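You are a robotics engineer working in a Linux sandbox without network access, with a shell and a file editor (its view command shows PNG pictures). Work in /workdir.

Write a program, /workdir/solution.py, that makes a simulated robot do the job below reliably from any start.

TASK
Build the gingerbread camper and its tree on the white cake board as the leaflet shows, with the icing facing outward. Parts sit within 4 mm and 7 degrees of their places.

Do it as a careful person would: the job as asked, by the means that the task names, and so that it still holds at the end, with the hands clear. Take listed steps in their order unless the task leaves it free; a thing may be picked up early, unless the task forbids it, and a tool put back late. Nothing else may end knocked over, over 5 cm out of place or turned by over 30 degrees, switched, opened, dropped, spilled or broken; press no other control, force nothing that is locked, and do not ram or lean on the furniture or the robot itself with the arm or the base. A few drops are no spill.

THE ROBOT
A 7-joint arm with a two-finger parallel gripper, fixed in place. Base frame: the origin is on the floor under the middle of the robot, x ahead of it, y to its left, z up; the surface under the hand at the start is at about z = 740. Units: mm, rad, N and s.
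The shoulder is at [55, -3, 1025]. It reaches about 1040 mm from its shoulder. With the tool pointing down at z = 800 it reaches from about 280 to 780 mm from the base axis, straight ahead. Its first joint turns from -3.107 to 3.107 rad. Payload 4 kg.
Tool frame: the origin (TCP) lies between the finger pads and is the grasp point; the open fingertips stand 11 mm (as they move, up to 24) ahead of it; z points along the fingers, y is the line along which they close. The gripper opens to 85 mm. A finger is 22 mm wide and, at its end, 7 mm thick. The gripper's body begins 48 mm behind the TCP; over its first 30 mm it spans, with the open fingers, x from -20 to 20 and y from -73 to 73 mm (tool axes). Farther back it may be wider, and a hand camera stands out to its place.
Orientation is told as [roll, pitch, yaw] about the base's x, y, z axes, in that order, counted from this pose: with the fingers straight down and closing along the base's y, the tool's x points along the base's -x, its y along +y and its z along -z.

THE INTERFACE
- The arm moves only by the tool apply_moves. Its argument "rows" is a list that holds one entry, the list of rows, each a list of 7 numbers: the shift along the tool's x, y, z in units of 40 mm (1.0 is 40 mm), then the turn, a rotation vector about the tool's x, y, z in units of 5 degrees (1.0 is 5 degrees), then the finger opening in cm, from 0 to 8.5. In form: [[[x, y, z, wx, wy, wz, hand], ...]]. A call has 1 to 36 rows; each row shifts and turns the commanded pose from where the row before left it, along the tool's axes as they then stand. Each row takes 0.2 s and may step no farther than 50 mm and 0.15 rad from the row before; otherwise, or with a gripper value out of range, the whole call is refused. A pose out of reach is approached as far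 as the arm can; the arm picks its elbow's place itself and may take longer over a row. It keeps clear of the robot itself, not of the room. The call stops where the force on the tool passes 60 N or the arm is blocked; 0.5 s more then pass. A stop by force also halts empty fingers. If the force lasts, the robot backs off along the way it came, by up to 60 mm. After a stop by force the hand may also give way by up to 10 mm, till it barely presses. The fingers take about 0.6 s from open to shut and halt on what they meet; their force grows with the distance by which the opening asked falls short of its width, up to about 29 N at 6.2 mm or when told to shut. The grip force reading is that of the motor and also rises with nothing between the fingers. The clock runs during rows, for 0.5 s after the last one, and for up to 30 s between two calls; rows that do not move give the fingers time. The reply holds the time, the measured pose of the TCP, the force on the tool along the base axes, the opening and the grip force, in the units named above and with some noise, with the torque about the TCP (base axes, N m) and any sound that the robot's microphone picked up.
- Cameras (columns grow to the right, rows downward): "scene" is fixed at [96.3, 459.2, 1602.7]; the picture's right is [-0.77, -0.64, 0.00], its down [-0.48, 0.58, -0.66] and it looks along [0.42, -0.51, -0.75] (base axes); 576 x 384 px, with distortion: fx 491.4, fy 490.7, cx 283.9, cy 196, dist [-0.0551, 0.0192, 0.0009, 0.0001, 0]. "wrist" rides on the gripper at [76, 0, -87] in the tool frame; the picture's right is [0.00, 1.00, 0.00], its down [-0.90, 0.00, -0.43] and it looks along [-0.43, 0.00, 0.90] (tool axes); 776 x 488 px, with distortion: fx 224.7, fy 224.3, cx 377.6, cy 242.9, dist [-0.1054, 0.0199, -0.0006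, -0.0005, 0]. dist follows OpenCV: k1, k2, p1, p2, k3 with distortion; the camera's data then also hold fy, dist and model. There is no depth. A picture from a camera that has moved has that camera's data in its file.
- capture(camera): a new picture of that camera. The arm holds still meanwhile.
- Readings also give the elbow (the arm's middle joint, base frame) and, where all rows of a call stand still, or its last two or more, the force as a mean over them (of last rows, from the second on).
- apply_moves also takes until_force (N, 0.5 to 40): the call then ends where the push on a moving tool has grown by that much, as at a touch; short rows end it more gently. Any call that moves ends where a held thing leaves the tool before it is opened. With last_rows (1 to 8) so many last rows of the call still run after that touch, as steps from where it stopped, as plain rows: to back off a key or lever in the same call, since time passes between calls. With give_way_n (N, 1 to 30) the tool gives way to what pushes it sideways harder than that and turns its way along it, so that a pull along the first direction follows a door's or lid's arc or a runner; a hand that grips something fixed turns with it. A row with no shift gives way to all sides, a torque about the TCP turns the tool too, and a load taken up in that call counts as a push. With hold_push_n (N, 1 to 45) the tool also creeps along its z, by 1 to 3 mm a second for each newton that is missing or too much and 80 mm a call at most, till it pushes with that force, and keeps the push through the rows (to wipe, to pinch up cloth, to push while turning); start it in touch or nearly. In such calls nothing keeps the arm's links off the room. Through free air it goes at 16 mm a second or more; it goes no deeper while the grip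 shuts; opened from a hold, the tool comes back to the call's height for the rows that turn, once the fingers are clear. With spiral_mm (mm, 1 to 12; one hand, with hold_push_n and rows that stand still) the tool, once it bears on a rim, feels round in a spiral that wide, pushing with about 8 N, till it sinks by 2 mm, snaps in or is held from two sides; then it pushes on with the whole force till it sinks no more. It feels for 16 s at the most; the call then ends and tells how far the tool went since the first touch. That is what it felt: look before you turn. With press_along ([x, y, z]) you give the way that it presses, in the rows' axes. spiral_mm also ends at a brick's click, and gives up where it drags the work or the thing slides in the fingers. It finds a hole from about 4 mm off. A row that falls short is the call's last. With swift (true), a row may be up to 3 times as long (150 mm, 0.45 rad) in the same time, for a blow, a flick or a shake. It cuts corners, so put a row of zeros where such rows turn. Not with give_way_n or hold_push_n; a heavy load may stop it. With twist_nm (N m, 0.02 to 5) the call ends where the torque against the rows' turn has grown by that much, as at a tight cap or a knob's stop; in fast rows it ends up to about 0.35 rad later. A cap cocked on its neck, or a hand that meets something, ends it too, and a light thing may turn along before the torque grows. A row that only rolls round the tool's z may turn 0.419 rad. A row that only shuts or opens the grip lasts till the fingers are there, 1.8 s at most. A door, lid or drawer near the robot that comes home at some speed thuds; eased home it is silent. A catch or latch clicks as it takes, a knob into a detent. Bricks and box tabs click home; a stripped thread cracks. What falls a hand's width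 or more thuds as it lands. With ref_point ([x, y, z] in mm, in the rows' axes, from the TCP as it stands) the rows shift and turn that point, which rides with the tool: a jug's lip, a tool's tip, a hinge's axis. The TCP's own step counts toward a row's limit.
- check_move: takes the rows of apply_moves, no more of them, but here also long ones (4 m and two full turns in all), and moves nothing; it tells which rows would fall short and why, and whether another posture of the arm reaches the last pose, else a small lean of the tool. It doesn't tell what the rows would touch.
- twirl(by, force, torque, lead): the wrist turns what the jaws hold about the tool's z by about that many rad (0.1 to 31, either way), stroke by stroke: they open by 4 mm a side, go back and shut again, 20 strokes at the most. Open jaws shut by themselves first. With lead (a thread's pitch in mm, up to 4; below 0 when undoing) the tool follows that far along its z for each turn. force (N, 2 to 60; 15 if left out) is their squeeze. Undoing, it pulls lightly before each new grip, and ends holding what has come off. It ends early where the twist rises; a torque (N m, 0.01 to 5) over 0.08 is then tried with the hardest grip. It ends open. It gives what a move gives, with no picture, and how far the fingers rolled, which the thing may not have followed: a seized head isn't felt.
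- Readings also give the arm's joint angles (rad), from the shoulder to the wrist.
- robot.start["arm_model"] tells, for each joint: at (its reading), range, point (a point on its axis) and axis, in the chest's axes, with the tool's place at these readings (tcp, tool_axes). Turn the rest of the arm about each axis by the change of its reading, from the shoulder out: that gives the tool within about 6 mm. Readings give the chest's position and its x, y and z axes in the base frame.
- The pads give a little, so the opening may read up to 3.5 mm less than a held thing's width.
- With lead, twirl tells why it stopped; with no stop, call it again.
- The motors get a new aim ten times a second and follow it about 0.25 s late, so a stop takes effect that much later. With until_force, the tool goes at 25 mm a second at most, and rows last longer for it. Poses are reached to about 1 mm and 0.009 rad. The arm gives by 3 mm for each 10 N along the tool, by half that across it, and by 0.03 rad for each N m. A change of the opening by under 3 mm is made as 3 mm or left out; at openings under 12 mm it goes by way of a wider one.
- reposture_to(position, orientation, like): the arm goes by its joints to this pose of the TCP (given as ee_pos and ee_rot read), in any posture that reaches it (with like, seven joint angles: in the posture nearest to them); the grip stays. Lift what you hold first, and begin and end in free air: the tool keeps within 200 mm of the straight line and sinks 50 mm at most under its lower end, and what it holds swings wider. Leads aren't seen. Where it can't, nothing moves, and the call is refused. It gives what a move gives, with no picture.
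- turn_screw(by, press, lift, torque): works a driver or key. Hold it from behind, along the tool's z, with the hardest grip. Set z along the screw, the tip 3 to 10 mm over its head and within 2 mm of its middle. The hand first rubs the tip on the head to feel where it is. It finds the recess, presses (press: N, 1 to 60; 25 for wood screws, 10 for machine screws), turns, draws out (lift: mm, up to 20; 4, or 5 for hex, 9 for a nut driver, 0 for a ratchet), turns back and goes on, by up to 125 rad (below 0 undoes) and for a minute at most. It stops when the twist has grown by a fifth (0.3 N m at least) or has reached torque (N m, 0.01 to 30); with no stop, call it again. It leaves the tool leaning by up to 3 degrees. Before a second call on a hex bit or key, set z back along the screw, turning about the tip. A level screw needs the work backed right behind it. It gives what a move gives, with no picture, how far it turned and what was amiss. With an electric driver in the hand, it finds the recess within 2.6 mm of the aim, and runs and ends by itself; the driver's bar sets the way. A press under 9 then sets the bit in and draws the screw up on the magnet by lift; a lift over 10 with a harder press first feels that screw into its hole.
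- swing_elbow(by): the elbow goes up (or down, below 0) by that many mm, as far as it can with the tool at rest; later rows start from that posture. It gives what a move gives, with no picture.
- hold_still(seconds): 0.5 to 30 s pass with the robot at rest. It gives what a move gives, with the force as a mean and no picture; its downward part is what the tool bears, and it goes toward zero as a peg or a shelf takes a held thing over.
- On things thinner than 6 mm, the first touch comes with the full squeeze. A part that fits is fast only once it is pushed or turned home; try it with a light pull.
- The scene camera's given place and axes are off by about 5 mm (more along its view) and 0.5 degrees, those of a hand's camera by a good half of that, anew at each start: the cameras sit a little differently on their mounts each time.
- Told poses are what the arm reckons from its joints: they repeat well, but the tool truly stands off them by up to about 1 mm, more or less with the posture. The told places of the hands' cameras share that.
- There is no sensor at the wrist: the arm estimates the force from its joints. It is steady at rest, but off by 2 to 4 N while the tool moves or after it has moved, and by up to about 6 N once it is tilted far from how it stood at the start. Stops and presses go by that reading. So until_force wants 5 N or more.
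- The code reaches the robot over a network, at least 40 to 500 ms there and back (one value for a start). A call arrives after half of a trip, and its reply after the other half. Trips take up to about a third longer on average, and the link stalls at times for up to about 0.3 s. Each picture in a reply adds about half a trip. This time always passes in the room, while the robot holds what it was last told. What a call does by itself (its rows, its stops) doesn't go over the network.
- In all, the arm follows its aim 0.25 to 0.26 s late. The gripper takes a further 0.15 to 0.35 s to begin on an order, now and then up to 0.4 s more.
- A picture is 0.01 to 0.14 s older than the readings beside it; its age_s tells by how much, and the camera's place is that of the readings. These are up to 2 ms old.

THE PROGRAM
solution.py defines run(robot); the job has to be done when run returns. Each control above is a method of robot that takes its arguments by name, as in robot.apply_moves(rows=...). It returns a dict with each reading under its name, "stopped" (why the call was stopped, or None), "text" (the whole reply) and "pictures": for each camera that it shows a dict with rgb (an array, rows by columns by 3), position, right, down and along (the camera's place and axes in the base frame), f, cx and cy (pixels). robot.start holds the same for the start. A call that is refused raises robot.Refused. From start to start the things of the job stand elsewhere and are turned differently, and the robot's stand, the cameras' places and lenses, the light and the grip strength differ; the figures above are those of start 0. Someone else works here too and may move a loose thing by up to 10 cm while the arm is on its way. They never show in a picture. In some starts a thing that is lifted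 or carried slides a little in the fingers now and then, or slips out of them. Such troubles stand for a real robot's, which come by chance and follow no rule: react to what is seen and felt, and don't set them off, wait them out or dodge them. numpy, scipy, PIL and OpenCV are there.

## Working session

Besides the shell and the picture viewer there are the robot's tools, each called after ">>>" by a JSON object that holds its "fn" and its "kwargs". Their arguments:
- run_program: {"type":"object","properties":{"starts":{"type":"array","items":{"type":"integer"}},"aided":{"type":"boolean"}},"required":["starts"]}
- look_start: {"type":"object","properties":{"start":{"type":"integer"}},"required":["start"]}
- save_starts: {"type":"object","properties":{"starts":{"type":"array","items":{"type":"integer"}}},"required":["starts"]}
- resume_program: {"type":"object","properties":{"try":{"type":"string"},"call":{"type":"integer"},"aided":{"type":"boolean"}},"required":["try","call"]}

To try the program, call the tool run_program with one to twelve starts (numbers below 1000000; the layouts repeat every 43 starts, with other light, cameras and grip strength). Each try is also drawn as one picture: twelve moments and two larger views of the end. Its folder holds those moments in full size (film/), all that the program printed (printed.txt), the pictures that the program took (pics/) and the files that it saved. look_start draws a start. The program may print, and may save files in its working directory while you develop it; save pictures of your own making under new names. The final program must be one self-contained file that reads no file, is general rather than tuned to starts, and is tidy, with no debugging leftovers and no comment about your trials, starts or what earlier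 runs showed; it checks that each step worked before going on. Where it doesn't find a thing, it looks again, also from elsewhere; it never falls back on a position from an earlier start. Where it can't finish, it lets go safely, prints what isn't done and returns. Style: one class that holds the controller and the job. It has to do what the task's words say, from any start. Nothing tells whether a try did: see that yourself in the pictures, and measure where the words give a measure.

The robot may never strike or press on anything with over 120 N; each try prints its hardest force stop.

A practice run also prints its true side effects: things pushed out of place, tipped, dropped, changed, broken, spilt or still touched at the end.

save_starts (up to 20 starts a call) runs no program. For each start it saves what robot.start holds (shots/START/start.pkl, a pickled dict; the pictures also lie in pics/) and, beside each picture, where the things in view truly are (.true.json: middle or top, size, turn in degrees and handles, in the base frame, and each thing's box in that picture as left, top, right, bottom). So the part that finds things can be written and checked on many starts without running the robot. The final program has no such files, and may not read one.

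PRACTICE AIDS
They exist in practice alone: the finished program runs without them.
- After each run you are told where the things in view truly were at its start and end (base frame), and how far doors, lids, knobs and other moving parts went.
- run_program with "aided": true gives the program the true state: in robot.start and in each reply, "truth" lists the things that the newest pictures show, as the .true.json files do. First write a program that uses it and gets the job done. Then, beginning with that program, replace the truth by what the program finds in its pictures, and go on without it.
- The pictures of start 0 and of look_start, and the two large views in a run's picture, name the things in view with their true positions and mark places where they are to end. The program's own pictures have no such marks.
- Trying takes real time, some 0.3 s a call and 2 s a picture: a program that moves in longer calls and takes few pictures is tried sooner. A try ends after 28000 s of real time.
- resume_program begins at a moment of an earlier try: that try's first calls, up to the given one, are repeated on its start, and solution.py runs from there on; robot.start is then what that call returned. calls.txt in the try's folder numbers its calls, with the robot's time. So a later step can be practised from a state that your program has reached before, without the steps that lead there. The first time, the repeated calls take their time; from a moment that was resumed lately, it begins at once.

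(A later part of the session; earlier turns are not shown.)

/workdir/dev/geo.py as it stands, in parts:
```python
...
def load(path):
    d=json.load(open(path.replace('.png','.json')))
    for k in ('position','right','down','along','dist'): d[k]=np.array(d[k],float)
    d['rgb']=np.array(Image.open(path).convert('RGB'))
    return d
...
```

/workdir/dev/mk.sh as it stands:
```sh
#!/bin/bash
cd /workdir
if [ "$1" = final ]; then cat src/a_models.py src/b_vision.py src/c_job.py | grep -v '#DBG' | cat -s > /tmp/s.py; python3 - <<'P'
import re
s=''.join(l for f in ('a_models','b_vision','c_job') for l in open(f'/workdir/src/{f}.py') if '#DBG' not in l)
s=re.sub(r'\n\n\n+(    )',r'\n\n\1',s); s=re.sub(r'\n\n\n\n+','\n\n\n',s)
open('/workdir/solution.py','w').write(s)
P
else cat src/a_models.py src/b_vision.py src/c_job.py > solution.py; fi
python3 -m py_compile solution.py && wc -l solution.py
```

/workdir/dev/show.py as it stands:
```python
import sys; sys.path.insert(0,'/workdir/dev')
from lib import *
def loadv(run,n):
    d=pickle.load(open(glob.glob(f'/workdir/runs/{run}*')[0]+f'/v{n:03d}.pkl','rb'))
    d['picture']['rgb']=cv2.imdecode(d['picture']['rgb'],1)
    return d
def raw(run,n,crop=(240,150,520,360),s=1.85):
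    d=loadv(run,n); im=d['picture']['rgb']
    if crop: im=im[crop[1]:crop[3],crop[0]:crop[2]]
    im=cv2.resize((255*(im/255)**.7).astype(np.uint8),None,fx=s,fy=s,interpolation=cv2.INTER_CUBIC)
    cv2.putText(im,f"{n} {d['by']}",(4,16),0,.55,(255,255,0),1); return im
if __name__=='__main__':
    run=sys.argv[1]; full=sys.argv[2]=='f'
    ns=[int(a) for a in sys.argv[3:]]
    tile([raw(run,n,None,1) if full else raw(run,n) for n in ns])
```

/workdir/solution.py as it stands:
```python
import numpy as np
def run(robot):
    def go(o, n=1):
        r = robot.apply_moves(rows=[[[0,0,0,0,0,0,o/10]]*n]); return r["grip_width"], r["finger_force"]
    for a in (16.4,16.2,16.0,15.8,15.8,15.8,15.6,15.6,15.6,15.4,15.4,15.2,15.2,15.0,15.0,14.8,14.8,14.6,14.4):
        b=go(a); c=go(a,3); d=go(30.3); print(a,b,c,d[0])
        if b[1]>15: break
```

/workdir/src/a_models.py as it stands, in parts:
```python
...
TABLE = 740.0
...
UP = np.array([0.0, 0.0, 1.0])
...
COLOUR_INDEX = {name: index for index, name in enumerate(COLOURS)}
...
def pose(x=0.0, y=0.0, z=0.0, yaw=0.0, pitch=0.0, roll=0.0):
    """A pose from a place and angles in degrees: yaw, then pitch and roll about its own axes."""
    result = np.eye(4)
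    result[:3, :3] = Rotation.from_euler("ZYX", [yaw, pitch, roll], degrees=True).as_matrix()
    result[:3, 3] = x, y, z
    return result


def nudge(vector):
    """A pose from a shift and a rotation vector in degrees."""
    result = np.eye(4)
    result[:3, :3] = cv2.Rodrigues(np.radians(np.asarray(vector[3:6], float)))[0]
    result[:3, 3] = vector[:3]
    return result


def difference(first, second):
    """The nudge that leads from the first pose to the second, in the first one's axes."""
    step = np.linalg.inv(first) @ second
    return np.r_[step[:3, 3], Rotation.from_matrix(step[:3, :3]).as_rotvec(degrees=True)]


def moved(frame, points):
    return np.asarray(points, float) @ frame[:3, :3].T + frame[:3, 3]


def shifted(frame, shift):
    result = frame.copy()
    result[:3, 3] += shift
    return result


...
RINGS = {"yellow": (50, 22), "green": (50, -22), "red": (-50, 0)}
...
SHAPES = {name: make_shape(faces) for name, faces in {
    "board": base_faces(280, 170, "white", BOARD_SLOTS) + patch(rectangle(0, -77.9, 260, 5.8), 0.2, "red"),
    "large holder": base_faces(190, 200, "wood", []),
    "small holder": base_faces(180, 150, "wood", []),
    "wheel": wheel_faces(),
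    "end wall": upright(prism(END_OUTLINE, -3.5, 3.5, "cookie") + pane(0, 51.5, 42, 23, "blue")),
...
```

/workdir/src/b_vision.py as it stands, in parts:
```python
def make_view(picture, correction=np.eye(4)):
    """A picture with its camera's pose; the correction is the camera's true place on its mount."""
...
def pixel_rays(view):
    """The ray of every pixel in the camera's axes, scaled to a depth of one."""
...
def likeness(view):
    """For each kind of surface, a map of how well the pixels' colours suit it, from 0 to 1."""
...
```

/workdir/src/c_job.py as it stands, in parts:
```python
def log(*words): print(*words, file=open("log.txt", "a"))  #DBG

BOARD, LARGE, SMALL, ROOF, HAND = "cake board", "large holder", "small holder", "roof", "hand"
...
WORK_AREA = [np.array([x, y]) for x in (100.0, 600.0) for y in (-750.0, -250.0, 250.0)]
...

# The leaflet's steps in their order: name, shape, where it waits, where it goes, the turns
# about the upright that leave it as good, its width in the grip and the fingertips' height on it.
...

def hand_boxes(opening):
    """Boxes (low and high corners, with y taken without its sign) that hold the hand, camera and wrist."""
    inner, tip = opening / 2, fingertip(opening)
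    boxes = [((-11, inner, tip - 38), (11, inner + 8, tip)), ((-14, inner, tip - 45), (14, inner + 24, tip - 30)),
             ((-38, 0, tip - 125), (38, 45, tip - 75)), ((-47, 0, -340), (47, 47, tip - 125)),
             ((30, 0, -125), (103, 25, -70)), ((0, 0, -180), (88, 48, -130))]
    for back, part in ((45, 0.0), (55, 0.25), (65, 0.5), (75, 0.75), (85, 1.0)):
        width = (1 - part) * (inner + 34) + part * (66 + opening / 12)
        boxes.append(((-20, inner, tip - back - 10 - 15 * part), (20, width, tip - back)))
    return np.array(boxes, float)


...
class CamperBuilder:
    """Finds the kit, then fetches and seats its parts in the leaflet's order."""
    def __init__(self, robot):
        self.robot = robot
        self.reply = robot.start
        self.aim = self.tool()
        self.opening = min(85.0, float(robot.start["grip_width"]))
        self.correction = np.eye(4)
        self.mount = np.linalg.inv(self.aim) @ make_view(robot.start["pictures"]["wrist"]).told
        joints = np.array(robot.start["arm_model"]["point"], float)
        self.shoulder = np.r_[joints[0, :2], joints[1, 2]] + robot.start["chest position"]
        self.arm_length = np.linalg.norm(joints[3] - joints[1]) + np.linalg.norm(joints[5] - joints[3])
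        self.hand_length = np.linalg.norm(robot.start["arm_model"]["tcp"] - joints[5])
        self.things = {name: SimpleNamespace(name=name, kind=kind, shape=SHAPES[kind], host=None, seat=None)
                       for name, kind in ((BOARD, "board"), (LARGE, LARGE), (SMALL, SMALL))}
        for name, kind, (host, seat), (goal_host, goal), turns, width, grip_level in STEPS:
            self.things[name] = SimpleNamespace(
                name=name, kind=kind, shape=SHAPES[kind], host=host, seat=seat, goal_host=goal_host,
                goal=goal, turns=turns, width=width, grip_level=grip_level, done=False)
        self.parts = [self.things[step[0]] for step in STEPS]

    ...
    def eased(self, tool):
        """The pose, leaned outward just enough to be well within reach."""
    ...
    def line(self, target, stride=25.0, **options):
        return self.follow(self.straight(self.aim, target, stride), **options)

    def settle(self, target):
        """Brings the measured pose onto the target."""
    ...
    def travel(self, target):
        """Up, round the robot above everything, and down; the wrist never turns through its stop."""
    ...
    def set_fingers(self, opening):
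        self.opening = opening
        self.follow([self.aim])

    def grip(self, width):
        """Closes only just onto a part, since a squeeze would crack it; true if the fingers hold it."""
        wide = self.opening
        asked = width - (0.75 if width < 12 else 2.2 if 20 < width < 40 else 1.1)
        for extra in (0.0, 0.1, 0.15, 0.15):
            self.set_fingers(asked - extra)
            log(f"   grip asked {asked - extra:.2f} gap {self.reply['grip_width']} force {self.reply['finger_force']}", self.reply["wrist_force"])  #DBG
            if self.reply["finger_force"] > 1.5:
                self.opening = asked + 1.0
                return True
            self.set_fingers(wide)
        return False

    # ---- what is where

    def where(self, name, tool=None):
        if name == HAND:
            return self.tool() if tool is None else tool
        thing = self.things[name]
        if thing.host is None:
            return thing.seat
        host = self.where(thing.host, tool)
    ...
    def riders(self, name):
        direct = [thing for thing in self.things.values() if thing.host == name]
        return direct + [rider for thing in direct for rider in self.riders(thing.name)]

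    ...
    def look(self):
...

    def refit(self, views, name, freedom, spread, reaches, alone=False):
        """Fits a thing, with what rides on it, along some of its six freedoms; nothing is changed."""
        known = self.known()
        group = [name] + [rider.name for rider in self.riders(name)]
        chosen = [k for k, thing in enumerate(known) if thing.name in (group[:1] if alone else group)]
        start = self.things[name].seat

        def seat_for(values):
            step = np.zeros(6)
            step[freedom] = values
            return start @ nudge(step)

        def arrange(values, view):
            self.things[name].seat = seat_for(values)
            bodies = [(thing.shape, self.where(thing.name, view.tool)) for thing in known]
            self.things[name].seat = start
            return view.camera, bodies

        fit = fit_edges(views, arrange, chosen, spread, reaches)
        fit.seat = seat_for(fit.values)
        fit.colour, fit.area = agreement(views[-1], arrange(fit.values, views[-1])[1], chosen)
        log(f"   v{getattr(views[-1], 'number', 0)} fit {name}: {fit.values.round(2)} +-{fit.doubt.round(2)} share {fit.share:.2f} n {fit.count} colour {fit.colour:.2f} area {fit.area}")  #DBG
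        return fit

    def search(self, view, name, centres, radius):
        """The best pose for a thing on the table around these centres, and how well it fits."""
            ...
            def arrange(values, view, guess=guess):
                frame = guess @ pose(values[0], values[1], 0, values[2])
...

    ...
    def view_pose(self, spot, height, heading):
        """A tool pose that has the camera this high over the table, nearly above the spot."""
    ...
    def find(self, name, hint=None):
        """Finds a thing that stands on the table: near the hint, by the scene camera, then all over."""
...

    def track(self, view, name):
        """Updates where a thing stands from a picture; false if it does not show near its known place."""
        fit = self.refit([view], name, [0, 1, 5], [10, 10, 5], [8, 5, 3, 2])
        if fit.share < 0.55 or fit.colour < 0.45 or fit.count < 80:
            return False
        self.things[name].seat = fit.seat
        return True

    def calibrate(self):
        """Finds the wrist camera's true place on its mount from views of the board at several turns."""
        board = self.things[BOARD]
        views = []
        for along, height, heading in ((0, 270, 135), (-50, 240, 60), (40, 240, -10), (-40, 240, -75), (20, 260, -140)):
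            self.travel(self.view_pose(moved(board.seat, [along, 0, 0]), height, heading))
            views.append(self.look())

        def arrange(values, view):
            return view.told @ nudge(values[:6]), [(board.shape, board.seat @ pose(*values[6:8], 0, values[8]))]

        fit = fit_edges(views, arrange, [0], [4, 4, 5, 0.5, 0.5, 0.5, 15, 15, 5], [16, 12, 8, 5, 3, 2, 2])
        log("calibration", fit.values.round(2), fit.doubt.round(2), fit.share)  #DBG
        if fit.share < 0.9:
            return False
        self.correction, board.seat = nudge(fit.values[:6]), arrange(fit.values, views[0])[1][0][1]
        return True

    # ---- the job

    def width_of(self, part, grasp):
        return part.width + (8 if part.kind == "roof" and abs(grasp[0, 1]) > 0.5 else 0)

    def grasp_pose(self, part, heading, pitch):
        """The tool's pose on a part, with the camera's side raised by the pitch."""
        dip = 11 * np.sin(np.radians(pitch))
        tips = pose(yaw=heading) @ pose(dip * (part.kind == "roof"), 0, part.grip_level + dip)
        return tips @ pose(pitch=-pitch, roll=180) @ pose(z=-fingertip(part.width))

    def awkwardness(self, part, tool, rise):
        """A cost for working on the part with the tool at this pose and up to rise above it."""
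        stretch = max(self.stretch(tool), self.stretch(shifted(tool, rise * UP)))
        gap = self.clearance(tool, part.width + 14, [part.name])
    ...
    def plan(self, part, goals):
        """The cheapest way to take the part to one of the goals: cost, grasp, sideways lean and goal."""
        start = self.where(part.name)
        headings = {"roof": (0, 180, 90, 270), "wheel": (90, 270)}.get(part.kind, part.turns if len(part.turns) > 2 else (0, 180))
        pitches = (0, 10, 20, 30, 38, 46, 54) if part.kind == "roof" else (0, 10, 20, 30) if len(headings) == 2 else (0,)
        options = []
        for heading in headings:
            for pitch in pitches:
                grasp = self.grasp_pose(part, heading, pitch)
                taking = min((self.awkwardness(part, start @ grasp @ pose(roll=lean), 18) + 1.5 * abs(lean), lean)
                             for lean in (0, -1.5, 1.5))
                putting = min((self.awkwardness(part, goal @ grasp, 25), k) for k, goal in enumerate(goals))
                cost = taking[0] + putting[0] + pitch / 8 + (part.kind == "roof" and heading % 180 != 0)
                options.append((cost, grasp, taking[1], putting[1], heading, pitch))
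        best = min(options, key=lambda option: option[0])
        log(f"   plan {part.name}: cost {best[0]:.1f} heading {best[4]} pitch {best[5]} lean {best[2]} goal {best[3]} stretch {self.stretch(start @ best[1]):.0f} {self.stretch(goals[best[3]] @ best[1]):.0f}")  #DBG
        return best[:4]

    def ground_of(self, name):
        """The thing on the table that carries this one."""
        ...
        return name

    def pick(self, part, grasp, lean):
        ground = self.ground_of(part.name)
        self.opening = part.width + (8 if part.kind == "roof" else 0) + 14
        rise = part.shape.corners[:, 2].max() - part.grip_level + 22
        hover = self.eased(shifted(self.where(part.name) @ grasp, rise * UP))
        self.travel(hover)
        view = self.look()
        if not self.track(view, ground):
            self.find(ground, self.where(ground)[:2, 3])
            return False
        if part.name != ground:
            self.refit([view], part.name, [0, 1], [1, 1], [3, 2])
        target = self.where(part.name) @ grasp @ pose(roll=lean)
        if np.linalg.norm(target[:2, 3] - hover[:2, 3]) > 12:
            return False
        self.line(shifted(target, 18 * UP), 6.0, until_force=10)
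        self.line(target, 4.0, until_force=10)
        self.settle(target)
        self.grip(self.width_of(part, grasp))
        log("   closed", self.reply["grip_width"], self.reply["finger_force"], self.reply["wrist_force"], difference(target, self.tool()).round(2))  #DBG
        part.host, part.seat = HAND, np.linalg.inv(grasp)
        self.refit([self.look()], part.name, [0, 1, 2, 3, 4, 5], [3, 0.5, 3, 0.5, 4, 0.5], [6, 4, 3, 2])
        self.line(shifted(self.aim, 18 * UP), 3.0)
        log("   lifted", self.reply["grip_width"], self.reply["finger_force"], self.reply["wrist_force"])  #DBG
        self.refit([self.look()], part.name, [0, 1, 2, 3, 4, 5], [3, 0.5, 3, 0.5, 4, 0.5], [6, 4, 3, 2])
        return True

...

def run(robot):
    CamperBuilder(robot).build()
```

>>> {"fn": "resume_program", "kwargs": {"try": "021_start10", "call": 199}}

```text
start 10: the program ran to its end; ended at 367 s after 57 calls; force stops 0; side effects: none; picture: runs/024_start10/film.png
truly, at the start (base frame, mm): slotted cake board middle [239.0, -461.0, 751.0], turned -51.0 degrees; door side cookie middle [372.0, -181.0, 801.0], turned -143.0 degrees; window side cookie middle [417.0, -241.0, 801.0], turned 37.0 degrees; end wall cookie middle [501.0, -271.0, 793.0], turned -143.0 degrees; chocolate wheel cookie middle [37.0, -532.0, 771.0], turned -124.0 degrees; end wall cookie middle [425.0, -330.0, 793.0], turned -143.0 degrees; chocolate wheel cookie middle [-14.0, -609.0, 771.0], turned -124.0 degrees; roof cookie middle [147.0, -740.0, 751.0], turned -140.0 degrees; red gumdrop middle [-56.0, -591.0, 772.0], turned -124.0 degrees; green gumdrop middle [5.0, -500.0, 772.0], turned -124.0 degrees; yellow gumdrop middle [-26.0, -546.0, 772.0], turned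 -124.0 degrees; forked tree cookie middle [83.0, -563.0, 792.0], turned -124.0 degrees; pointed tree cookie middle [32.0, -640.0, 796.0], turned -124.0 degrees; small cookie holder middle [20.0, -576.0, 751.0], turned -124.0 degrees
truly, at the end (base frame, mm): slotted cake board middle [239.0, -461.0, 751.0], turned -51.0 degrees; door side cookie middle [186.0, -455.0, 801.0], turned -51.0 degrees; window side cookie middle [244.0, -408.0, 801.0], turned 130.0 degrees; end wall cookie middle [176.0, -384.0, 793.0], turned -141.0 degrees; chocolate wheel cookie middle [160.0, -448.0, 771.0], turned 129.0 degrees; roof cookie middle [215.0, -431.0, 855.0], turned -50.0 degrees; red gumdrop middle [-56.0, -591.0, 772.0], turned -124.0 degrees; green gumdrop middle [5.0, -500.0, 772.0], turned -124.0 degrees; yellow gumdrop middle [-25.0, -546.0, 772.0], turned -124.0 degrees; forked tree cookie middle [83.0, -563.0, 792.0], turned -124.0 degrees; pointed tree cookie middle [32.0, -640.0, 796.0], turned -124.0 degrees; small cookie holder middle [20.0, -576.0, 751.0], turned -124.0 degrees
16.4 (16.7, 0.1) (16.7, 0.0) 30.8
16.2 (16.7, 0.0) (16.7, 0.1) 30.8
16.0 (16.3, 1.6) (16.3, 1.8) 30.4
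15.8 (16.3, 0.9) (16.3, 0.6) 30.4
15.8 (16.3, 2.2) (16.3, 2.9) 30.0
15.8 (16.3, 0.9) (16.3, 0.6) 30.4
15.6 (16.3, 2.1) (16.3, 2.8) 30.0
15.6 (16.3, 1.3) (16.3, 0.3) 30.4
15.6 (16.3, 2.1) (16.3, 2.2) 30.0
15.4 (16.3, 2.9) (16.3, 2.3) 30.0
15.4 (16.3, 3.6) (16.3, 3.6) 30.0
15.2 (16.3, 3.3) (16.3, 3.3) 30.0
15.2 (16.3, 3.3) (16.3, 3.8) 30.0
15.0 (16.3, 3.4) (16.3, 3.9) 30.0
15.0 (16.3, 3.6) (16.3, 3.4) 30.0
14.8 (16.3, 3.9) (16.3, 4.1) 30.0
14.8 (16.3, 3.5) (16.3, 3.7) 30.0
14.6 (16.3, 3.6) (16.3, 4.3) 30.0
14.4 (16.0, 4.6) (16.0, 4.7) 30.8
```

```bash
cd /workdir; cat > dev/ih.py <<'E'
"""in-hand truth: deviation of the held part from where the program believes it (tool axes), per picture"""
import sys; sys.path.insert(0,'/workdir/dev')
from show import *
CEN={'wheel':0.0,'wall':31.5,'side':39.5,'roof':11.5,'gumdrop':9.75,'forked':30,'pointed':47}
KEY={'wheel':'wheel','wall':'end wall','window side':'window side','door side':'door side','roof':'roof','yellow':'yellow','green':'green','red':'red gum','forked':'forked','pointed':'pointed'}
def rows(run):
    d0=glob.glob(f'/workdir/runs/{run}')[0]
    for f in sorted(glob.glob(d0+'/v[0-9]*.pkl')):
        d=pickle.load(open(f,'rb')); r=d['reply']
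        tool=pose(*r['ee_pos']); tool[:3,:3]=Rotation.from_euler('xyz',r['ee_rot']).as_matrix()@LEVEL_TOOL
        for k,(h,s) in d['state'].items():
            if h!='hand': continue
            c=moved(tool@s,[0,0,next(v for q,v in CEN.items() if q in k)])
            key=next(v for q,v in KEY.items() if q in k)
            ts=[t for t in d['truth'] or [] if key in t['name']]
            if not ts: continue
            t=min(ts,key=lambda t:np.linalg.norm(t['centre']-c))
            yield int(f[-7:-4]),k,d['by'],(t['centre']-c)@tool[:3,:3],t,r
if __name__=='__main__':
    lim=float(sys.argv[1])
    for run in sys.argv[2:]:
        for n,k,by,e,t,r in rows(run):
            tilt=0 if 'wheel' in k else t['tilt']
            if np.linalg.norm(e)>lim or tilt>2: print(run,n,k,by,e.round(1),'tilt',t['tilt'],r['finger_force'],r['grip_width'])
E
python3 dev/ih.py 2.2 021_start{0,1,5,6,7,8,9,10} | grep -v -E "start(0|1|8|9) .* rear wall|start(1|10) .* yellow|start0 .* green"; python3 - <<'E'
import sys; sys.path.insert(0,'/workdir/dev')
from show import *
d=pickle.load(open('/workdir/runs/021_start5/v041.pkl','rb'))
for t in d['truth'][:4]: print(t)
print(d['reply'].keys())
E
```

```text
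021_start1 15 first wheel place [-1.7 -0.2 -1.5] tilt 91 3.1 44.1
021_start6 78 red gumdrop place [ 0.2  0.3 -1.8] tilt 7 4.0 16.4
021_start7 56 roof find [ 1.   0.3 -0.8] tilt 10 4.1 26.1
021_start7 57 roof find [-0.  -0.6  0.4] tilt 10 3.8 26.1
021_start7 58 roof find [ 0.4  0.3 -0.5] tilt 10 3.9 26.1
021_start7 59 roof find [ 1.2  0.2 -0.9] tilt 10 4.1 26.1
021_start7 60 roof find [0.5 0.3 0.2] tilt 10 3.9 26.1
021_start7 61 roof find [-0.4  0.8 -1.7] tilt 10 3.9 26.1
021_start7 62 roof find [ 1.3  0.8 -0.1] tilt 10 4.2 26.1
021_start7 63 roof find [ 1.1  1.4 -0.5] tilt 11 3.8 26.1
021_start7 64 roof find [ 0.6  0.5 -0. ] tilt 11 4.6 26.1
021_start8 14 first wheel place [-1.7 -0.4 -1.6] tilt 90 2.8 44.0
021_start8 15 first wheel place [-1.9 -0.3 -1.2] tilt 90 2.9 44.0
021_start8 16 first wheel place [-1.8 -0.2 -1.8] tilt 91 2.7 44.0
021_start8 57 roof find [-1.3  0.4 -0.1] tilt 10 5.3 26.0
021_start8 58 roof find [-0.9  0.4 -0.4] tilt 10 5.7 26.0
021_start8 59 roof find [-1.1 -0.4 -0.1] tilt 10 5.6 26.0
021_start8 60 roof find [-0.8 -0.3 -0.7] tilt 10 5.4 26.0
021_start8 61 roof find [-0.4 -0.4 -0.9] tilt 10 5.2 26.0
021_start8 62 roof find [-0.4 -0.6  0.1] tilt 10 5.9 26.0
021_start8 64 roof find [-1.1 -0.1 -0.4] tilt 10 5.3 26.0
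021_start8 65 roof find [-2.1 -0.2  0.4] tilt 10 5.6 26.0
021_start8 66 roof find [-1.5 -0.1 -0.5] tilt 10 5.8 26.0
021_start8 67 roof find [-1.5 -0.3  0.2] tilt 10 5.3 26.0
021_start8 68 roof find [-1.8 -0.4  0.5] tilt 10 6.0 26.0
021_start8 69 roof find [-1.2  0.1 -0.7] tilt 10 5.1 26.0
021_start8 70 roof find [-0.2  0.2  0.1] tilt 10 5.2 26.0
021_start8 72 roof find [-1.  -0.6 -0.2] tilt 10 5.6 26.0
021_start8 73 roof find [-1.6  0.3 -0.1] tilt 10 5.5 26.0
021_start8 74 roof find [-1.4  0.5  0.1] tilt 10 5.6 26.0
021_start8 75 roof find [-0.8  0.3  0.2] tilt 10 5.8 26.0
021_start8 76 roof find [-1.4 -0.7  0.4] tilt 10 5.3 26.0
021_start8 77 roof find [-1.2  0.5  0.3] tilt 10 5.8 26.0
021_start8 78 roof find [-0.2 -0.3 -0.5] tilt 10 5.7 26.0
021_start8 79 roof find [-1.1 -0.5 -0. ] tilt 10 5.6 26.0
021_start8 80 roof find [-0.7 -0.1 -0.5] tilt 10 5.1 26.0
021_start8 81 roof find [-1.2  0.3  0.5] tilt 10 5.5 26.0
021_start9 56 roof find [-0.9 -0.6  1.2] tilt 10 6.7 26.0
021_start9 57 roof find [ 0.9 -0.5  0.4] tilt 10 7.0 26.0
021_start9 58 roof find [0.8 0.3 0.6] tilt 10 6.9 26.0
021_start9 59 roof find [-1.1  0.3  0.7] tilt 10 6.6 26.0
021_start9 60 roof find [-0.4 -0.3  0.4] tilt 10 7.3 26.0
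021_start9 61 roof find [-0.5 -0.1  1.1] tilt 10 7.1 26.0
021_start9 62 roof find [-0.7  0.   0.4] tilt 10 7.2 26.0
021_start9 63 roof find [-0.9  0.2  0.7] tilt 10 7.1 26.0
021_start9 64 roof find [-1.4 -0.1  0.8] tilt 10 6.4 26.0
021_start9 65 roof find [-0.3 -0.4 -0. ] tilt 10 6.2 26.0
{'name': 'slotted cake board', 'centre': [433.0, -377.0, 751.0], 'size': [280.0, 170.0, 22.0], 'yaw': -60.0, 'tilt': 0, 'foot_top_z': [740.0, 762.0]}
{'name': 'door side cookie', 'centre': [586.0, -123.0, 801.0], 'size': [164.0, 7.0, 103.0], 'yaw': -146.0, 'tilt': 0, 'foot_top_z': [750.0, 853.0]}
{'name': 'window side cookie', 'centre': [447.0, -328.0, 892.0], 'size': [164.0, 7.0, 103.0], 'yaw': 120.0, 'tilt': 0, 'foot_top_z': [840.0, 943.0]}
{'name': 'end wall cookie', 'centre': [446.0, -399.0, 793.0], 'size': [64.0, 7.0, 87.0], 'yaw': 30.0, 'tilt': 0, 'foot_top_z': [750.0, 837.0]}
dict_keys(['stopped', 'text', 't', 'ee_pos', 'ee_rot', 'wrist_force', 'ft_torque', 'grip_width', 'finger_force', 'joint angles', 'elbow', "joints allow a turn about the tool's z of", 'chest position', 'chest axes', 'truth'])
```

```bash
cd /workdir; python3 - <<'E'
import re,glob,collections,numpy as np
D=collections.defaultdict(list)
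for f in glob.glob('runs/021_start*/log.txt'):
    if f.split('/')[1] in('021_start8','021_start9'): continue
    for l in open(f):
        m=re.match(r'\s+v(\d+) fit ([a-z ]+): \[(.*?)\] \+-\[(.*?)\] share (\S+) n (\d+) colour (\S+) area (\d+)',l)
        if m:
            v=np.array(m[3].split(),float)
            if len(v)<=3: D[m[2],len(v)].append((float(m[5]),int(m[6]),float(m[7]),*np.abs(v[:2])))
for k,v in sorted(D.items()):
    v=np.array(v); print(k,len(v),'share',np.percentile(v[:,0],[0,10,50]).round(2),'n',v[:,1].min(),'colour',np.percentile(v[:,2],[0,10,50]).round(2),'max|xy|',v[:,3:].max(0))
E
for s in 0 5 6; do python3 - <<E
import sys; sys.path.insert(0,'/workdir/dev')
from show import *
f=sorted(glob.glob('/workdir/runs/021_start$s/v[0-9]*.pkl'))[-1]
d=pickle.load(open(f,'rb'))
print([(t['name'][:10],t['centre'],t['yaw'],t['tilt']) for t in d['truth'] if 'gum' in t['name'] or 'roof' in t['name'] or 'tree' in t['name']])
E
done; python3 dev/show.py 021_start6 c 76 77 78 79 80
```

```text
('cake board', 3) 133 share [0.69 0.75 0.87] n 62.0 colour [0.6  0.73 0.83] max|xy| [1.16 1.4 ]
('door side', 2) 6 share [0.78 0.78 0.84] n 107.0 colour [0.9  0.9  0.91] max|xy| [0.65 0.31]
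('first wheel', 2) 6 share [0.83 0.86 0.9 ] n 151.0 colour [0.58 0.58 0.7 ] max|xy| [0.19 0.47]
('forked tree', 2) 5 share [0.7  0.71 0.74] n 53.0 colour [0.79 0.8  0.82] max|xy| [0.81 0.21]
('front wall', 2) 6 share [0.76 0.78 0.82] n 72.0 colour [0.91 0.92 0.92] max|xy| [0.52 0.12]
('green gumdrop', 2) 5 share [0.   0.28 0.73] n 0.0 colour [0.05 0.36 0.83] max|xy| [0.42 0.42]
('large holder', 3) 24 share [0.63 0.69 0.82] n 277.0 colour [0.53 0.61 0.75] max|xy| [0.98 0.93]
('pointed tree', 2) 5 share [0.54 0.56 0.6 ] n 28.0 colour [0.78 0.79 0.81] max|xy| [0.42 0.43]
('rear wall', 2) 6 share [0.71 0.76 0.86] n 67.0 colour [0.82 0.82 0.92] max|xy| [0.59 0.17]
('red gumdrop', 2) 5 share [0.67 0.69 0.76] n 30.0 colour [0.9  0.91 0.92] max|xy| [0.68 0.21]
('roof', 3) 36 share [0.65 0.67 0.76] n 237.0 colour [0.65 0.68 0.75] max|xy| [0.78 0.67]
('second wheel', 2) 6 share [0.86 0.86 0.9 ] n 155.0 colour [0.6  0.64 0.7 ] max|xy| [0.18 0.37]
('small holder', 3) 37 share [0.65 0.68 0.74] n 199.0 colour [0.72 0.79 0.87] max|xy| [0.57 0.75]
('window side', 2) 6 share [0.79 0.8  0.83] n 110.0 colour [0.91 0.92 0.92] max|xy| [0.61 0.22]
('yellow gumdrop', 2) 5 share [0.47 0.49 0.58] n 29.0 colour [0.83 0.87 0.95] max|xy| [0.32 0.77]
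[('roof cooki', [448.0, -100.0, 855.0], -18.0, 0), ('red gumdro', [400.0, -85.0, 861.0], -48.0, 0), ('green gumd', [347.0, -420.0, 772.0], -86.0, 0), ('yellow gum', [502.0, -95.0, 861.0], -48.0, 0), ('forked tre', [571.0, -138.0, 792.0], -18.0, 0), ('pointed tr', [571.0, -138.0, 809.0], 72.0, 0)]
[('roof cooki', [415.0, -345.0, 855.0], -60.0, 0), ('red gumdro', [390.0, -302.0, 861.0], -90.0, 0), ('green gumd', [421.0, -400.0, 861.0], -120.0, 0), ('yellow gum', [459.0, -378.0, 861.0], -90.0, 0), ('forked tre', [479.0, -458.0, 792.0], -60.0, 0), ('pointed tr', [480.0, -459.0, 809.0], 30.0, 0)]
[('roof cooki', [457.0, -402.0, 855.0], -125.0, 0), ('red gumdro', [485.0, -361.0, 861.0], -97.0, 0), ('green gumd', [409.0, -430.0, 861.0], -126.0, 0), ('yellow gum', [445.0, -456.0, 861.0], -96.0, 0), ('forked tre', [381.0, -506.0, 792.0], -125.0, 0), ('pointed tr', [382.0, -506.0, 809.0], -35.0, 0)]
```

View /workdir/tmp/a.png

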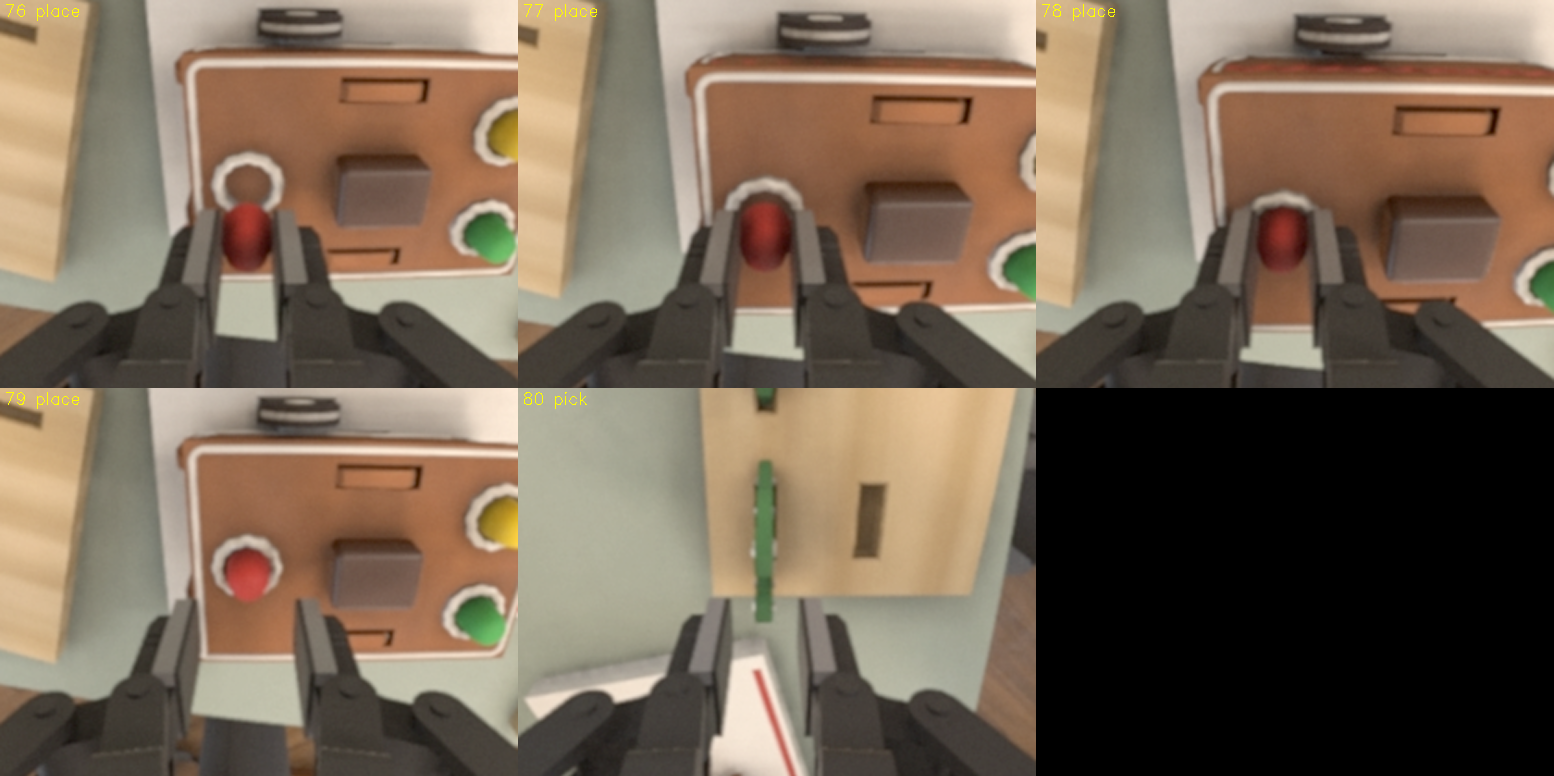

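```bash
cd /workdir; cp src/c_job.py dev/c_job_v1.py; python3 - <<'E'
s=open('src/c_job.py').read()
def sub(a,b,new):
    global s
    i=s.index(a); j=s.index(b,i) if b else len(s)
    s=s[:i]+new+s[j:]

sub("# The leaflet's steps","def hand_boxes",'''# The leaflet's steps in their order: name, shape, where it waits, where it goes, and the turns
# about the upright that leave it as good.
STEPS = [
    ("first wheel", "wheel", (SMALL, pose(-46, -10, 8.5)), (BOARD, pose(-59, 52.5, 8.5, 180)), (0, 180)),
    ("second wheel", "wheel", (SMALL, pose(46, -10, 8.5)), (BOARD, pose(-59, -52.5, 8.5)), (0, 180)),
    ("rear wall", "end wall", (LARGE, pose(48, 75)), (BOARD, pose(-99, 0, 0, -90)), (0,)),
    ("front wall", "end wall", (LARGE, pose(-48, 75)), (BOARD, pose(25, 0, 0, 90)), (0,)),
    ("window side", "window side", (LARGE, pose(yaw=180)), (BOARD, pose(-37, 37, 0, 180)), (0,)),
    ("door side", "door side", (LARGE, pose(0, -75)), (BOARD, pose(-37, -37)), (0,)),
    (ROOF, "roof", (None, None), (BOARD, pose(-37, 0, 82)), (0,)),
    *[(f"{colour} gumdrop", f"{colour} gumdrop", (SMALL, pose(x, -55)), (ROOF, pose(*RINGS[colour], 7)),
       tuple(range(0, 360, 30))) for colour, x in (("yellow", 0), ("green", -55), ("red", 55))],
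    ("forked tree", "forked tree", (SMALL, pose(-46, 45)), (BOARD, pose(93, 0)), (0, 180)),
    ("pointed tree", "pointed tree", (SMALL, pose(46, 45, -13)), (BOARD, pose(93, 0, 0, 90)), (0, 180)),
]

# For each sort of part: its width between the fingers, the fingertips' height on it, how far
# under its width the fingers are sent, and how deep it goes into its place.
HOLDS = {"wheel": (44, -6, 1.4, 13), "wall": (7, 43, 0.95, 12), "side": (7, 59, 0.95, 12),
         "roof": (26, 9.5, 2.2, 9), "gumdrop": (16.3, 6.5, 1.0, 4),
         "forked": (7, 42, 0.95, 12), "pointed": (7, 74, 0.95, 72)}


''')
sub("        for name, kind, (host, seat), (goal_host","        self.parts =",'''        for name, kind, (host, seat), (goal_host, goal), turns in STEPS:
            sort = next(word for word in kind.split() if word in HOLDS)
            width, grip_level, squeeze, entry = HOLDS[sort]
            self.things[name] = SimpleNamespace(
                name=name, kind=kind, sort=sort, shape=SHAPES[kind], host=host, seat=seat, goal_host=goal_host,
                goals=[goal @ pose(yaw=turn) for turn in turns], width=width, grip_level=grip_level,
                squeeze=squeeze, entry=entry, done=False)
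''')
sub("    def grip(self","    # ---- what is where",'''    def grip(self, width, squeeze):
        """Closes onto a part a little further each time, since a full squeeze would crack it."""
        wide = self.opening
        for attempt, shortfall in enumerate([0.45, *(squeeze * np.array([0.82, 0.92, 1.0, 1.05, 1.05]))]):
            self.set_fingers(width - shortfall)
            log(f"   grip asked {width - shortfall:.2f} gap {self.reply['grip_width']} force {self.reply['finger_force']}", self.reply["wrist_force"])  #DBG
            if self.reply["finger_force"] > (1.5 if attempt > 3 else max(2.4, 1.7 * squeeze)):
                self.opening += 1.0 if shortfall > 1.6 else 0.0
                return True
            empty = attempt > 1 and self.reply["grip_width"] < width - 0.8
            self.set_fingers(wide)
            if empty:
                break
        return False

    def holding(self):
        return self.reply["finger_force"] > 0.6

''')
sub("    def refit(self","        def arrange(values, view):\n            self.things[name].seat = seat_for",'''    def refit(self, views, name, freedom, spread, reaches, alone=False, pivot=None):
        """Fits a thing, with what rides on it, along some of the pivot's six freedoms; nothing is changed."""
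        known = self.known()
        group = [name] + [rider.name for rider in self.riders(name)]
        chosen = [k for k, thing in enumerate(known) if thing.name in (group[:1] if alone else group)]
        start = self.things[name].seat
        pivot = start if pivot is None else pivot
        offset = np.linalg.inv(pivot) @ start

        def seat_for(values):
            step = np.zeros(6)
            step[freedom] = values
            return pivot @ nudge(step) @ offset

''')
sub("    def track(self","    def calibrate",'''    def track(self, view, name):
        """Updates where a thing stands from a picture; false if it does not show near its known place."""
        fit = self.refit([view], name, [0, 1, 5], [10, 10, 5], [8, 5, 3, 2])
        if fit.share < 0.5 or fit.colour < 0.4 or fit.count < 30:
            return False
        if fit.doubt.max() > 0.35:
            if np.abs(fit.values).max() > 3:
                return False
            fit = self.refit([view], name, [0, 1, 5], [0.5, 0.5, 0.2], [3, 2])
        self.things[name].seat = fit.seat
        return True

    def support_under(self, origin, ray, height):
        """Where a ray passes this high over the first top under it, and the thing with that top."""
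        for name, top, half in ((ROOF, 7, (73, 50)), (SMALL, 0, (90, 75)), (LARGE, 0, (95, 100)), (BOARD, 0, (140, 85))):
            frame = self.where(name)
            point = origin + ray * (frame[2, 3] + top + height - origin[2]) / ray[2]
            if (np.abs(moved(np.linalg.inv(frame), point)[:2]) < half).all():
                return point, name
        return origin + ray * (TABLE + height - origin[2]) / ray[2], None

    def spot_gumdrop(self, view, part):
        """Looks for a gumdrop among the blobs of its colour; true if it was found."""
        suits = likeness(view)[COLOUR_INDEX[part.kind.split()[0]]]
        _, _, stats, centres = cv2.connectedComponentsWithStats((suits > 0.5).astype(np.uint8))
        eye, best = view.camera[:3, 3], (0.4, part.host, part.seat)
        for area, (column, row) in zip(stats[1:, cv2.CC_STAT_AREA], centres[1:].round().astype(int)):
            ray = view.camera[:3, :3] @ pixel_rays(view)[row, column]
            if area < 20 or ray[2] > -0.3:
                continue
            point, host = self.support_under(eye, ray, 10)
            if not 0.3 < area / (17 * view.matrix[0, 0] / ((point - eye) @ view.camera[:3, 2])) ** 2 < 2:
                continue
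            part.host, part.seat = host, pose(*(point - 10 * UP))
            if host:
                part.seat = np.linalg.inv(self.where(host)) @ part.seat
            fit = self.refit([view], part.name, [0, 1], [4, 4], [4, 3, 2])
            if fit.colour * (0.5 + 0.5 * fit.share) > best[0]:
                best = fit.colour * (0.5 + 0.5 * fit.share), host, fit.seat
        _, part.host, part.seat = best
        return best[0] > 0.4

    def sight(self, view, part):
        """Updates a part and what it stands on from a picture; false if it is not near its known place."""
        ground = self.ground_of(part.name)
        if part.sort == "gumdrop":
            if ground != part.name and not self.track(view, ground):
                return False
            fit = self.refit([view], part.name, [0, 1], [3, 3], [6, 4, 3, 2])
            if fit.colour > 0.6:
                part.seat = fit.seat
            return fit.colour > 0.6
        if not self.track(view, ground):
            return False
        if part.sort == "roof":
            return ground == ROOF or self.track(view, ROOF)
        return self.refit([view], part.name, [0, 1], [1, 1], [3, 2]).colour > 0.45

    def locate(self, part):
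        """Looks for a part that is not where it was."""
        last = self.where(part.name)[:2, 3]
        ground = self.ground_of(part.name)
        for height, heading in ((280, 90), (280, -60), (400, 0)):
            self.travel(self.view_pose(last, height, heading))
            view = self.look()
            if part.sort == "gumdrop" and ground == part.name:
                pass
            elif not self.track(view, ground):
                self.find(ground, self.where(ground)[:2, 3])
                return
            if self.sight(view, part) or part.sort == "gumdrop" and self.spot_gumdrop(view, part):
                return
        raise RuntimeError(f"the {part.name} was not found")

''')
s=s.replace('''headings = {"roof": (0, 180, 90, 270), "wheel": (90, 270)}.get(part.kind, part.turns if len(part.turns) > 2 else (0, 180))''','''headings = {"roof": (0, 180, 90, 270), "wheel": (90, 270), "gumdrop": range(0, 360, 30)}.get(part.sort, (0, 180))''')
sub("    def pick(self","def run(robot)",'''    def rise_of(self, part):
        """How far the hand rises from its grasp until the fingertips are well over the part."""
        return part.shape.corners[:, 2].max() - part.grip_level + 22

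    def pick(self, part, grasp, lean):
        """Takes a part and lifts it a little; false if it had moved or did not come along."""
        width = self.width_of(part, grasp)
        self.opening = width + 14
        planned = self.where(part.name)
        hover = self.eased(shifted(planned @ grasp, self.rise_of(part) * UP))
        self.travel(hover)
        if not self.sight(self.look(), part):
            self.locate(part)
            return False
        if np.abs(difference(planned, self.where(part.name))).max() > 2.5:
            return False
        target = self.where(part.name) @ grasp @ pose(roll=lean)
        if self.line(shifted(target, 18 * UP), 6.0, until_force=10) or self.line(target, 4.0, until_force=10):
            self.line(hover, 8.0)
            return False
        self.settle(target)
        fit = self.refit([self.look()], part.name, [0, 1], [2, 2], [5, 3, 2])
        aside = (np.linalg.inv(grasp[:3, :3]) @ np.r_[fit.values, 0])[1]
        if fit.colour < 0.4 or abs(aside) > 2.5:
            self.line(hover, 8.0)
            return False
        if abs(aside) > 0.8:
            self.settle(target @ pose(y=aside))
        if not self.grip(width, part.squeeze):
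            self.line(hover, 8.0)
            return False
        log("   closed", self.reply["grip_width"], self.reply["finger_force"], self.reply["wrist_force"], difference(target, self.tool()).round(2))  #DBG
        source, miss = (part.host, part.seat), difference(self.tool(), target)
        part.host, part.seat = HAND, nudge(miss * (1, 0, 1, 0, 0, 0)) @ np.linalg.inv(grasp)
        self.measure_held(self.look(), part)
        self.line(shifted(self.aim, 18 * UP), 3.0)
        log("   lifted", self.reply["grip_width"], self.reply["finger_force"], self.reply["wrist_force"])  #DBG
        self.measure_held(self.look(), part)
        if not self.holding():
            log("   LOST at lift")  #DBG
            part.host, part.seat = source
            self.set_fingers(width + 14)
            self.line(shifted(hover, 18 * UP), 8.0)
        return part.host == HAND

    def measure_held(self, view, part):
        """Updates how a part lies in the fingers."""
        if part.sort == "roof":
            fit = self.refit([view], part.name, [0, 1, 2, 4, 5], [3, 0.5, 3, 4, 0.5], [8, 5, 3, 2], pivot=pose(z=15))
            if fit.share > 0.6:
                part.seat = fit.seat
        else:
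            self.refit([view], part.name, [0, 1, 2, 4], [3, 0.5, 3, 4], [6, 4, 3, 2], pivot=pose(z=15))

    def place(self, part, host, goal):
        ground = self.ground_of(host)
        outward = pose(y=-2.5 * (part.sort == "side"))
        for rise in (90 if part.sort == "side" else part.entry + 25, part.entry + 4):
            self.travel(shifted(self.where(host) @ goal @ outward @ np.linalg.inv(part.seat), rise * UP))
            view = self.look()
            if not self.holding():
                log("   LOST on the way")  #DBG
                for heading in (90, -60):  #DBG
                    self.travel(self.view_pose(self.where(BOARD)[:2, 3], 400, heading)); self.look()  #DBG
                raise RuntimeError(f"the {part.name} slipped out")
            if not self.track(view, ground):
                self.find(ground, self.where(ground)[:2, 3])
                return False
            if host != ground:
                self.track(view, host)
            self.measure_held(view, part)
        target = self.where(host) @ goal @ np.linalg.inv(part.seat)
        self.line(shifted(target, (part.entry + 3) * UP), 2.0)
        self.settle(shifted(target, (part.entry + 3) * UP))
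        self.line(target, 1.5, until_force=12)
        self.settle(target)
        self.measure_held(self.look(), part)
        log("   seated", (self.tool()[:3, 3] - target[:3, 3]).round(2), self.reply["wrist_force"], self.reply["grip_width"], self.reply["finger_force"])  #DBG
        self.set_fingers(self.reply["grip_width"] + 14)
        part.host, part.seat = host, goal
        self.line(self.eased(shifted(target, self.rise_of(part) * UP)), 8.0)
        self.refit([self.look()], part.name, [0, 1, 2, 3, 4, 5], [3, 3, 3, 3, 3, 3], [6, 4, 3, 2])
        return True

    def install(self, part):
        for _ in range(8):
            if part.host != HAND:
                host, goals = part.goal_host, part.goals
                cost, grasp, lean, choice = self.plan(part, [self.where(host) @ goal for goal in goals])
                if part.kind == "roof" and cost > 5 and part.host is None:
                    host, goals = LARGE, [pose(yaw=turn) for turn in range(0, 360, 20)]
                    cost, grasp, lean, choice = self.plan(part, [self.where(host) @ goal for goal in goals])
                if not self.pick(part, grasp, lean):
                    log("   PICK FAILED")  #DBG
                    continue
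            if self.place(part, host, goals[choice]) and host == part.goal_host:
                part.done = True
                return
        raise RuntimeError(f"the {part.name} could not be seated")

    def build(self):
        scene = make_view(self.robot.start["pictures"]["scene"])
        hints = {name: self.search(scene, name, WORK_AREA, 260) for name in (BOARD, LARGE, SMALL, ROOF)}
        for name, (guess, merit) in hints.items():
            self.find(name, guess[:2, 3] if merit > 0.2 else None)
            if name == BOARD:
                self.calibrate()
        for part in self.parts:
            log("STEP", part.name, self.reply["t"])  #DBG
            self.install(part)
        self.travel(self.view_pose(self.where(BOARD)[:2, 3], 330, 90))
        self.look()  #DBG


''')
s=s.replace('''    CamperBuilder(robot).build()''','''    try:
        CamperBuilder(robot).build()
    except RuntimeError as trouble:
        log("GAVE UP", trouble)  #DBG
        print("Not done:", trouble)''')
open('src/c_job.py','w').write(s)
E
dev/mk.sh; cat > dev/judge.py <<'E'
"""judges aided runs from the last truth of each part; also lists notable log lines"""
import sys; sys.path.insert(0,'/workdir/dev')
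from ih import *
import re
GOAL={'wheel':[(-59,52.5,771,0,180),(-59,-52.5,771,0,180)],'end wall':[(-99,0,793,-90,360),(25,0,793,90,360)],'window side':[(-37,37,801,180,360)],'door side':[(-37,-37,801,0,360)],
 'roof':[(-37,0,855,0,360)],'yellow':[(13,22,861,0,1)],'green':[(13,-22,861,0,1)],'red gum':[(-87,0,861,0,1)],'forked':[(93,0,792,0,180)],'pointed':[(93,0,809,90,180)]}
for d0 in sorted(sum([glob.glob(f'/workdir/runs/{r}') for r in sys.argv[1:]],[]),key=lambda p:int(p.split('start')[-1])):
    fs=sorted(glob.glob(d0+'/v[0-9]*.pkl')); T=[pickle.load(open(f,'rb'))['truth'] or [] for f in fs]
    B=[t for ts in T for t in ts if 'board' in t['name']]
    bad=[]; worst=0
    if B:
        b=B[-1]; F=np.linalg.inv(pose(*b['centre'][:2],0,b['yaw']))
        for key,gs in GOAL.items():
            for g in gs:
                res=None
                for ts in T[::-1]:
                    c=[t for t in ts if key in t['name'] and (len(gs)==1 or np.linalg.norm(moved(F,t['centre'])-g[:3])<40)]
                    if c: res=c[0]; break
                if res is None: bad.append(f'{key} absent'); continue
                e=np.linalg.norm(moved(F,res['centre'])-g[:3]); a=abs((res['yaw']-b['yaw']-g[3]+g[4]/2)%g[4]-g[4]/2); tl=0 if key=='wheel' else res['tilt']
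                worst=max(worst,e)
                if e>3.5 or a>5 or tl>5: bad.append(f"{key} off {e:.0f} yaw {a:.0f} tilt {tl}")
    L=open(d0+'/log.txt').read().split('\n'); step=''; notes=[]; grips=[]
    for l in L:
        if l.startswith('STEP'): step=' '.join(l.split()[1:-1])
        if re.search('HEARD|LOST|FAILED|GAVE|stopped|lag|NOTE',l): notes.append(f'     [{step}] '+l.strip()[:170])
        m=re.search(r'grip asked (\S+) gap (\S+) force (\S+)',l)
        if m: grips.append(float(m[3]))
    slid=[(n,k,e.round(1).tolist(),t['tilt']) for n,k,by,e,t,r in rows(os.path.basename(d0)) if np.linalg.norm(e)>2.8 or (t['tilt']>3 and k[-5:]!='wheel' and by!='find' and k!='roof')]
    print(os.path.basename(d0),'OK' if B and not bad else 'BAD '+'; '.join(bad),f'worst {worst:.1f} closings {len(grips)} maxF {max(grips,default=0)} views {len(fs)}')
    for n in notes[:10]: print(n)
    if slid: print('     in-hand:',slid[:6])
E
python3 dev/judge.py '021_start5' 021_start0
```

```text
1063 solution.py
021_start0 BAD end wall absent; green off 331 yaw 0 tilt 0 worst 330.9 closings 17 maxF 5.2 views 94
     in-hand: [(26, 'rear wall', [0.3, 0.0, 19.0], 0), (27, 'rear wall', [330.9, 125.7, 38.1], 0), (28, 'rear wall', [330.8, 126.7, 16.5], 0), (29, 'rear wall', [331.2, 125.5, 1.3], 0), (67, 'green gumdrop', [74.8, 7.7, -0.3], 0), (68, 'green gumdrop', [74.6, 7.9, 17.6], 0)]
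021_start5 OK worst 1.7 closings 14 maxF 7.4 views 94
```

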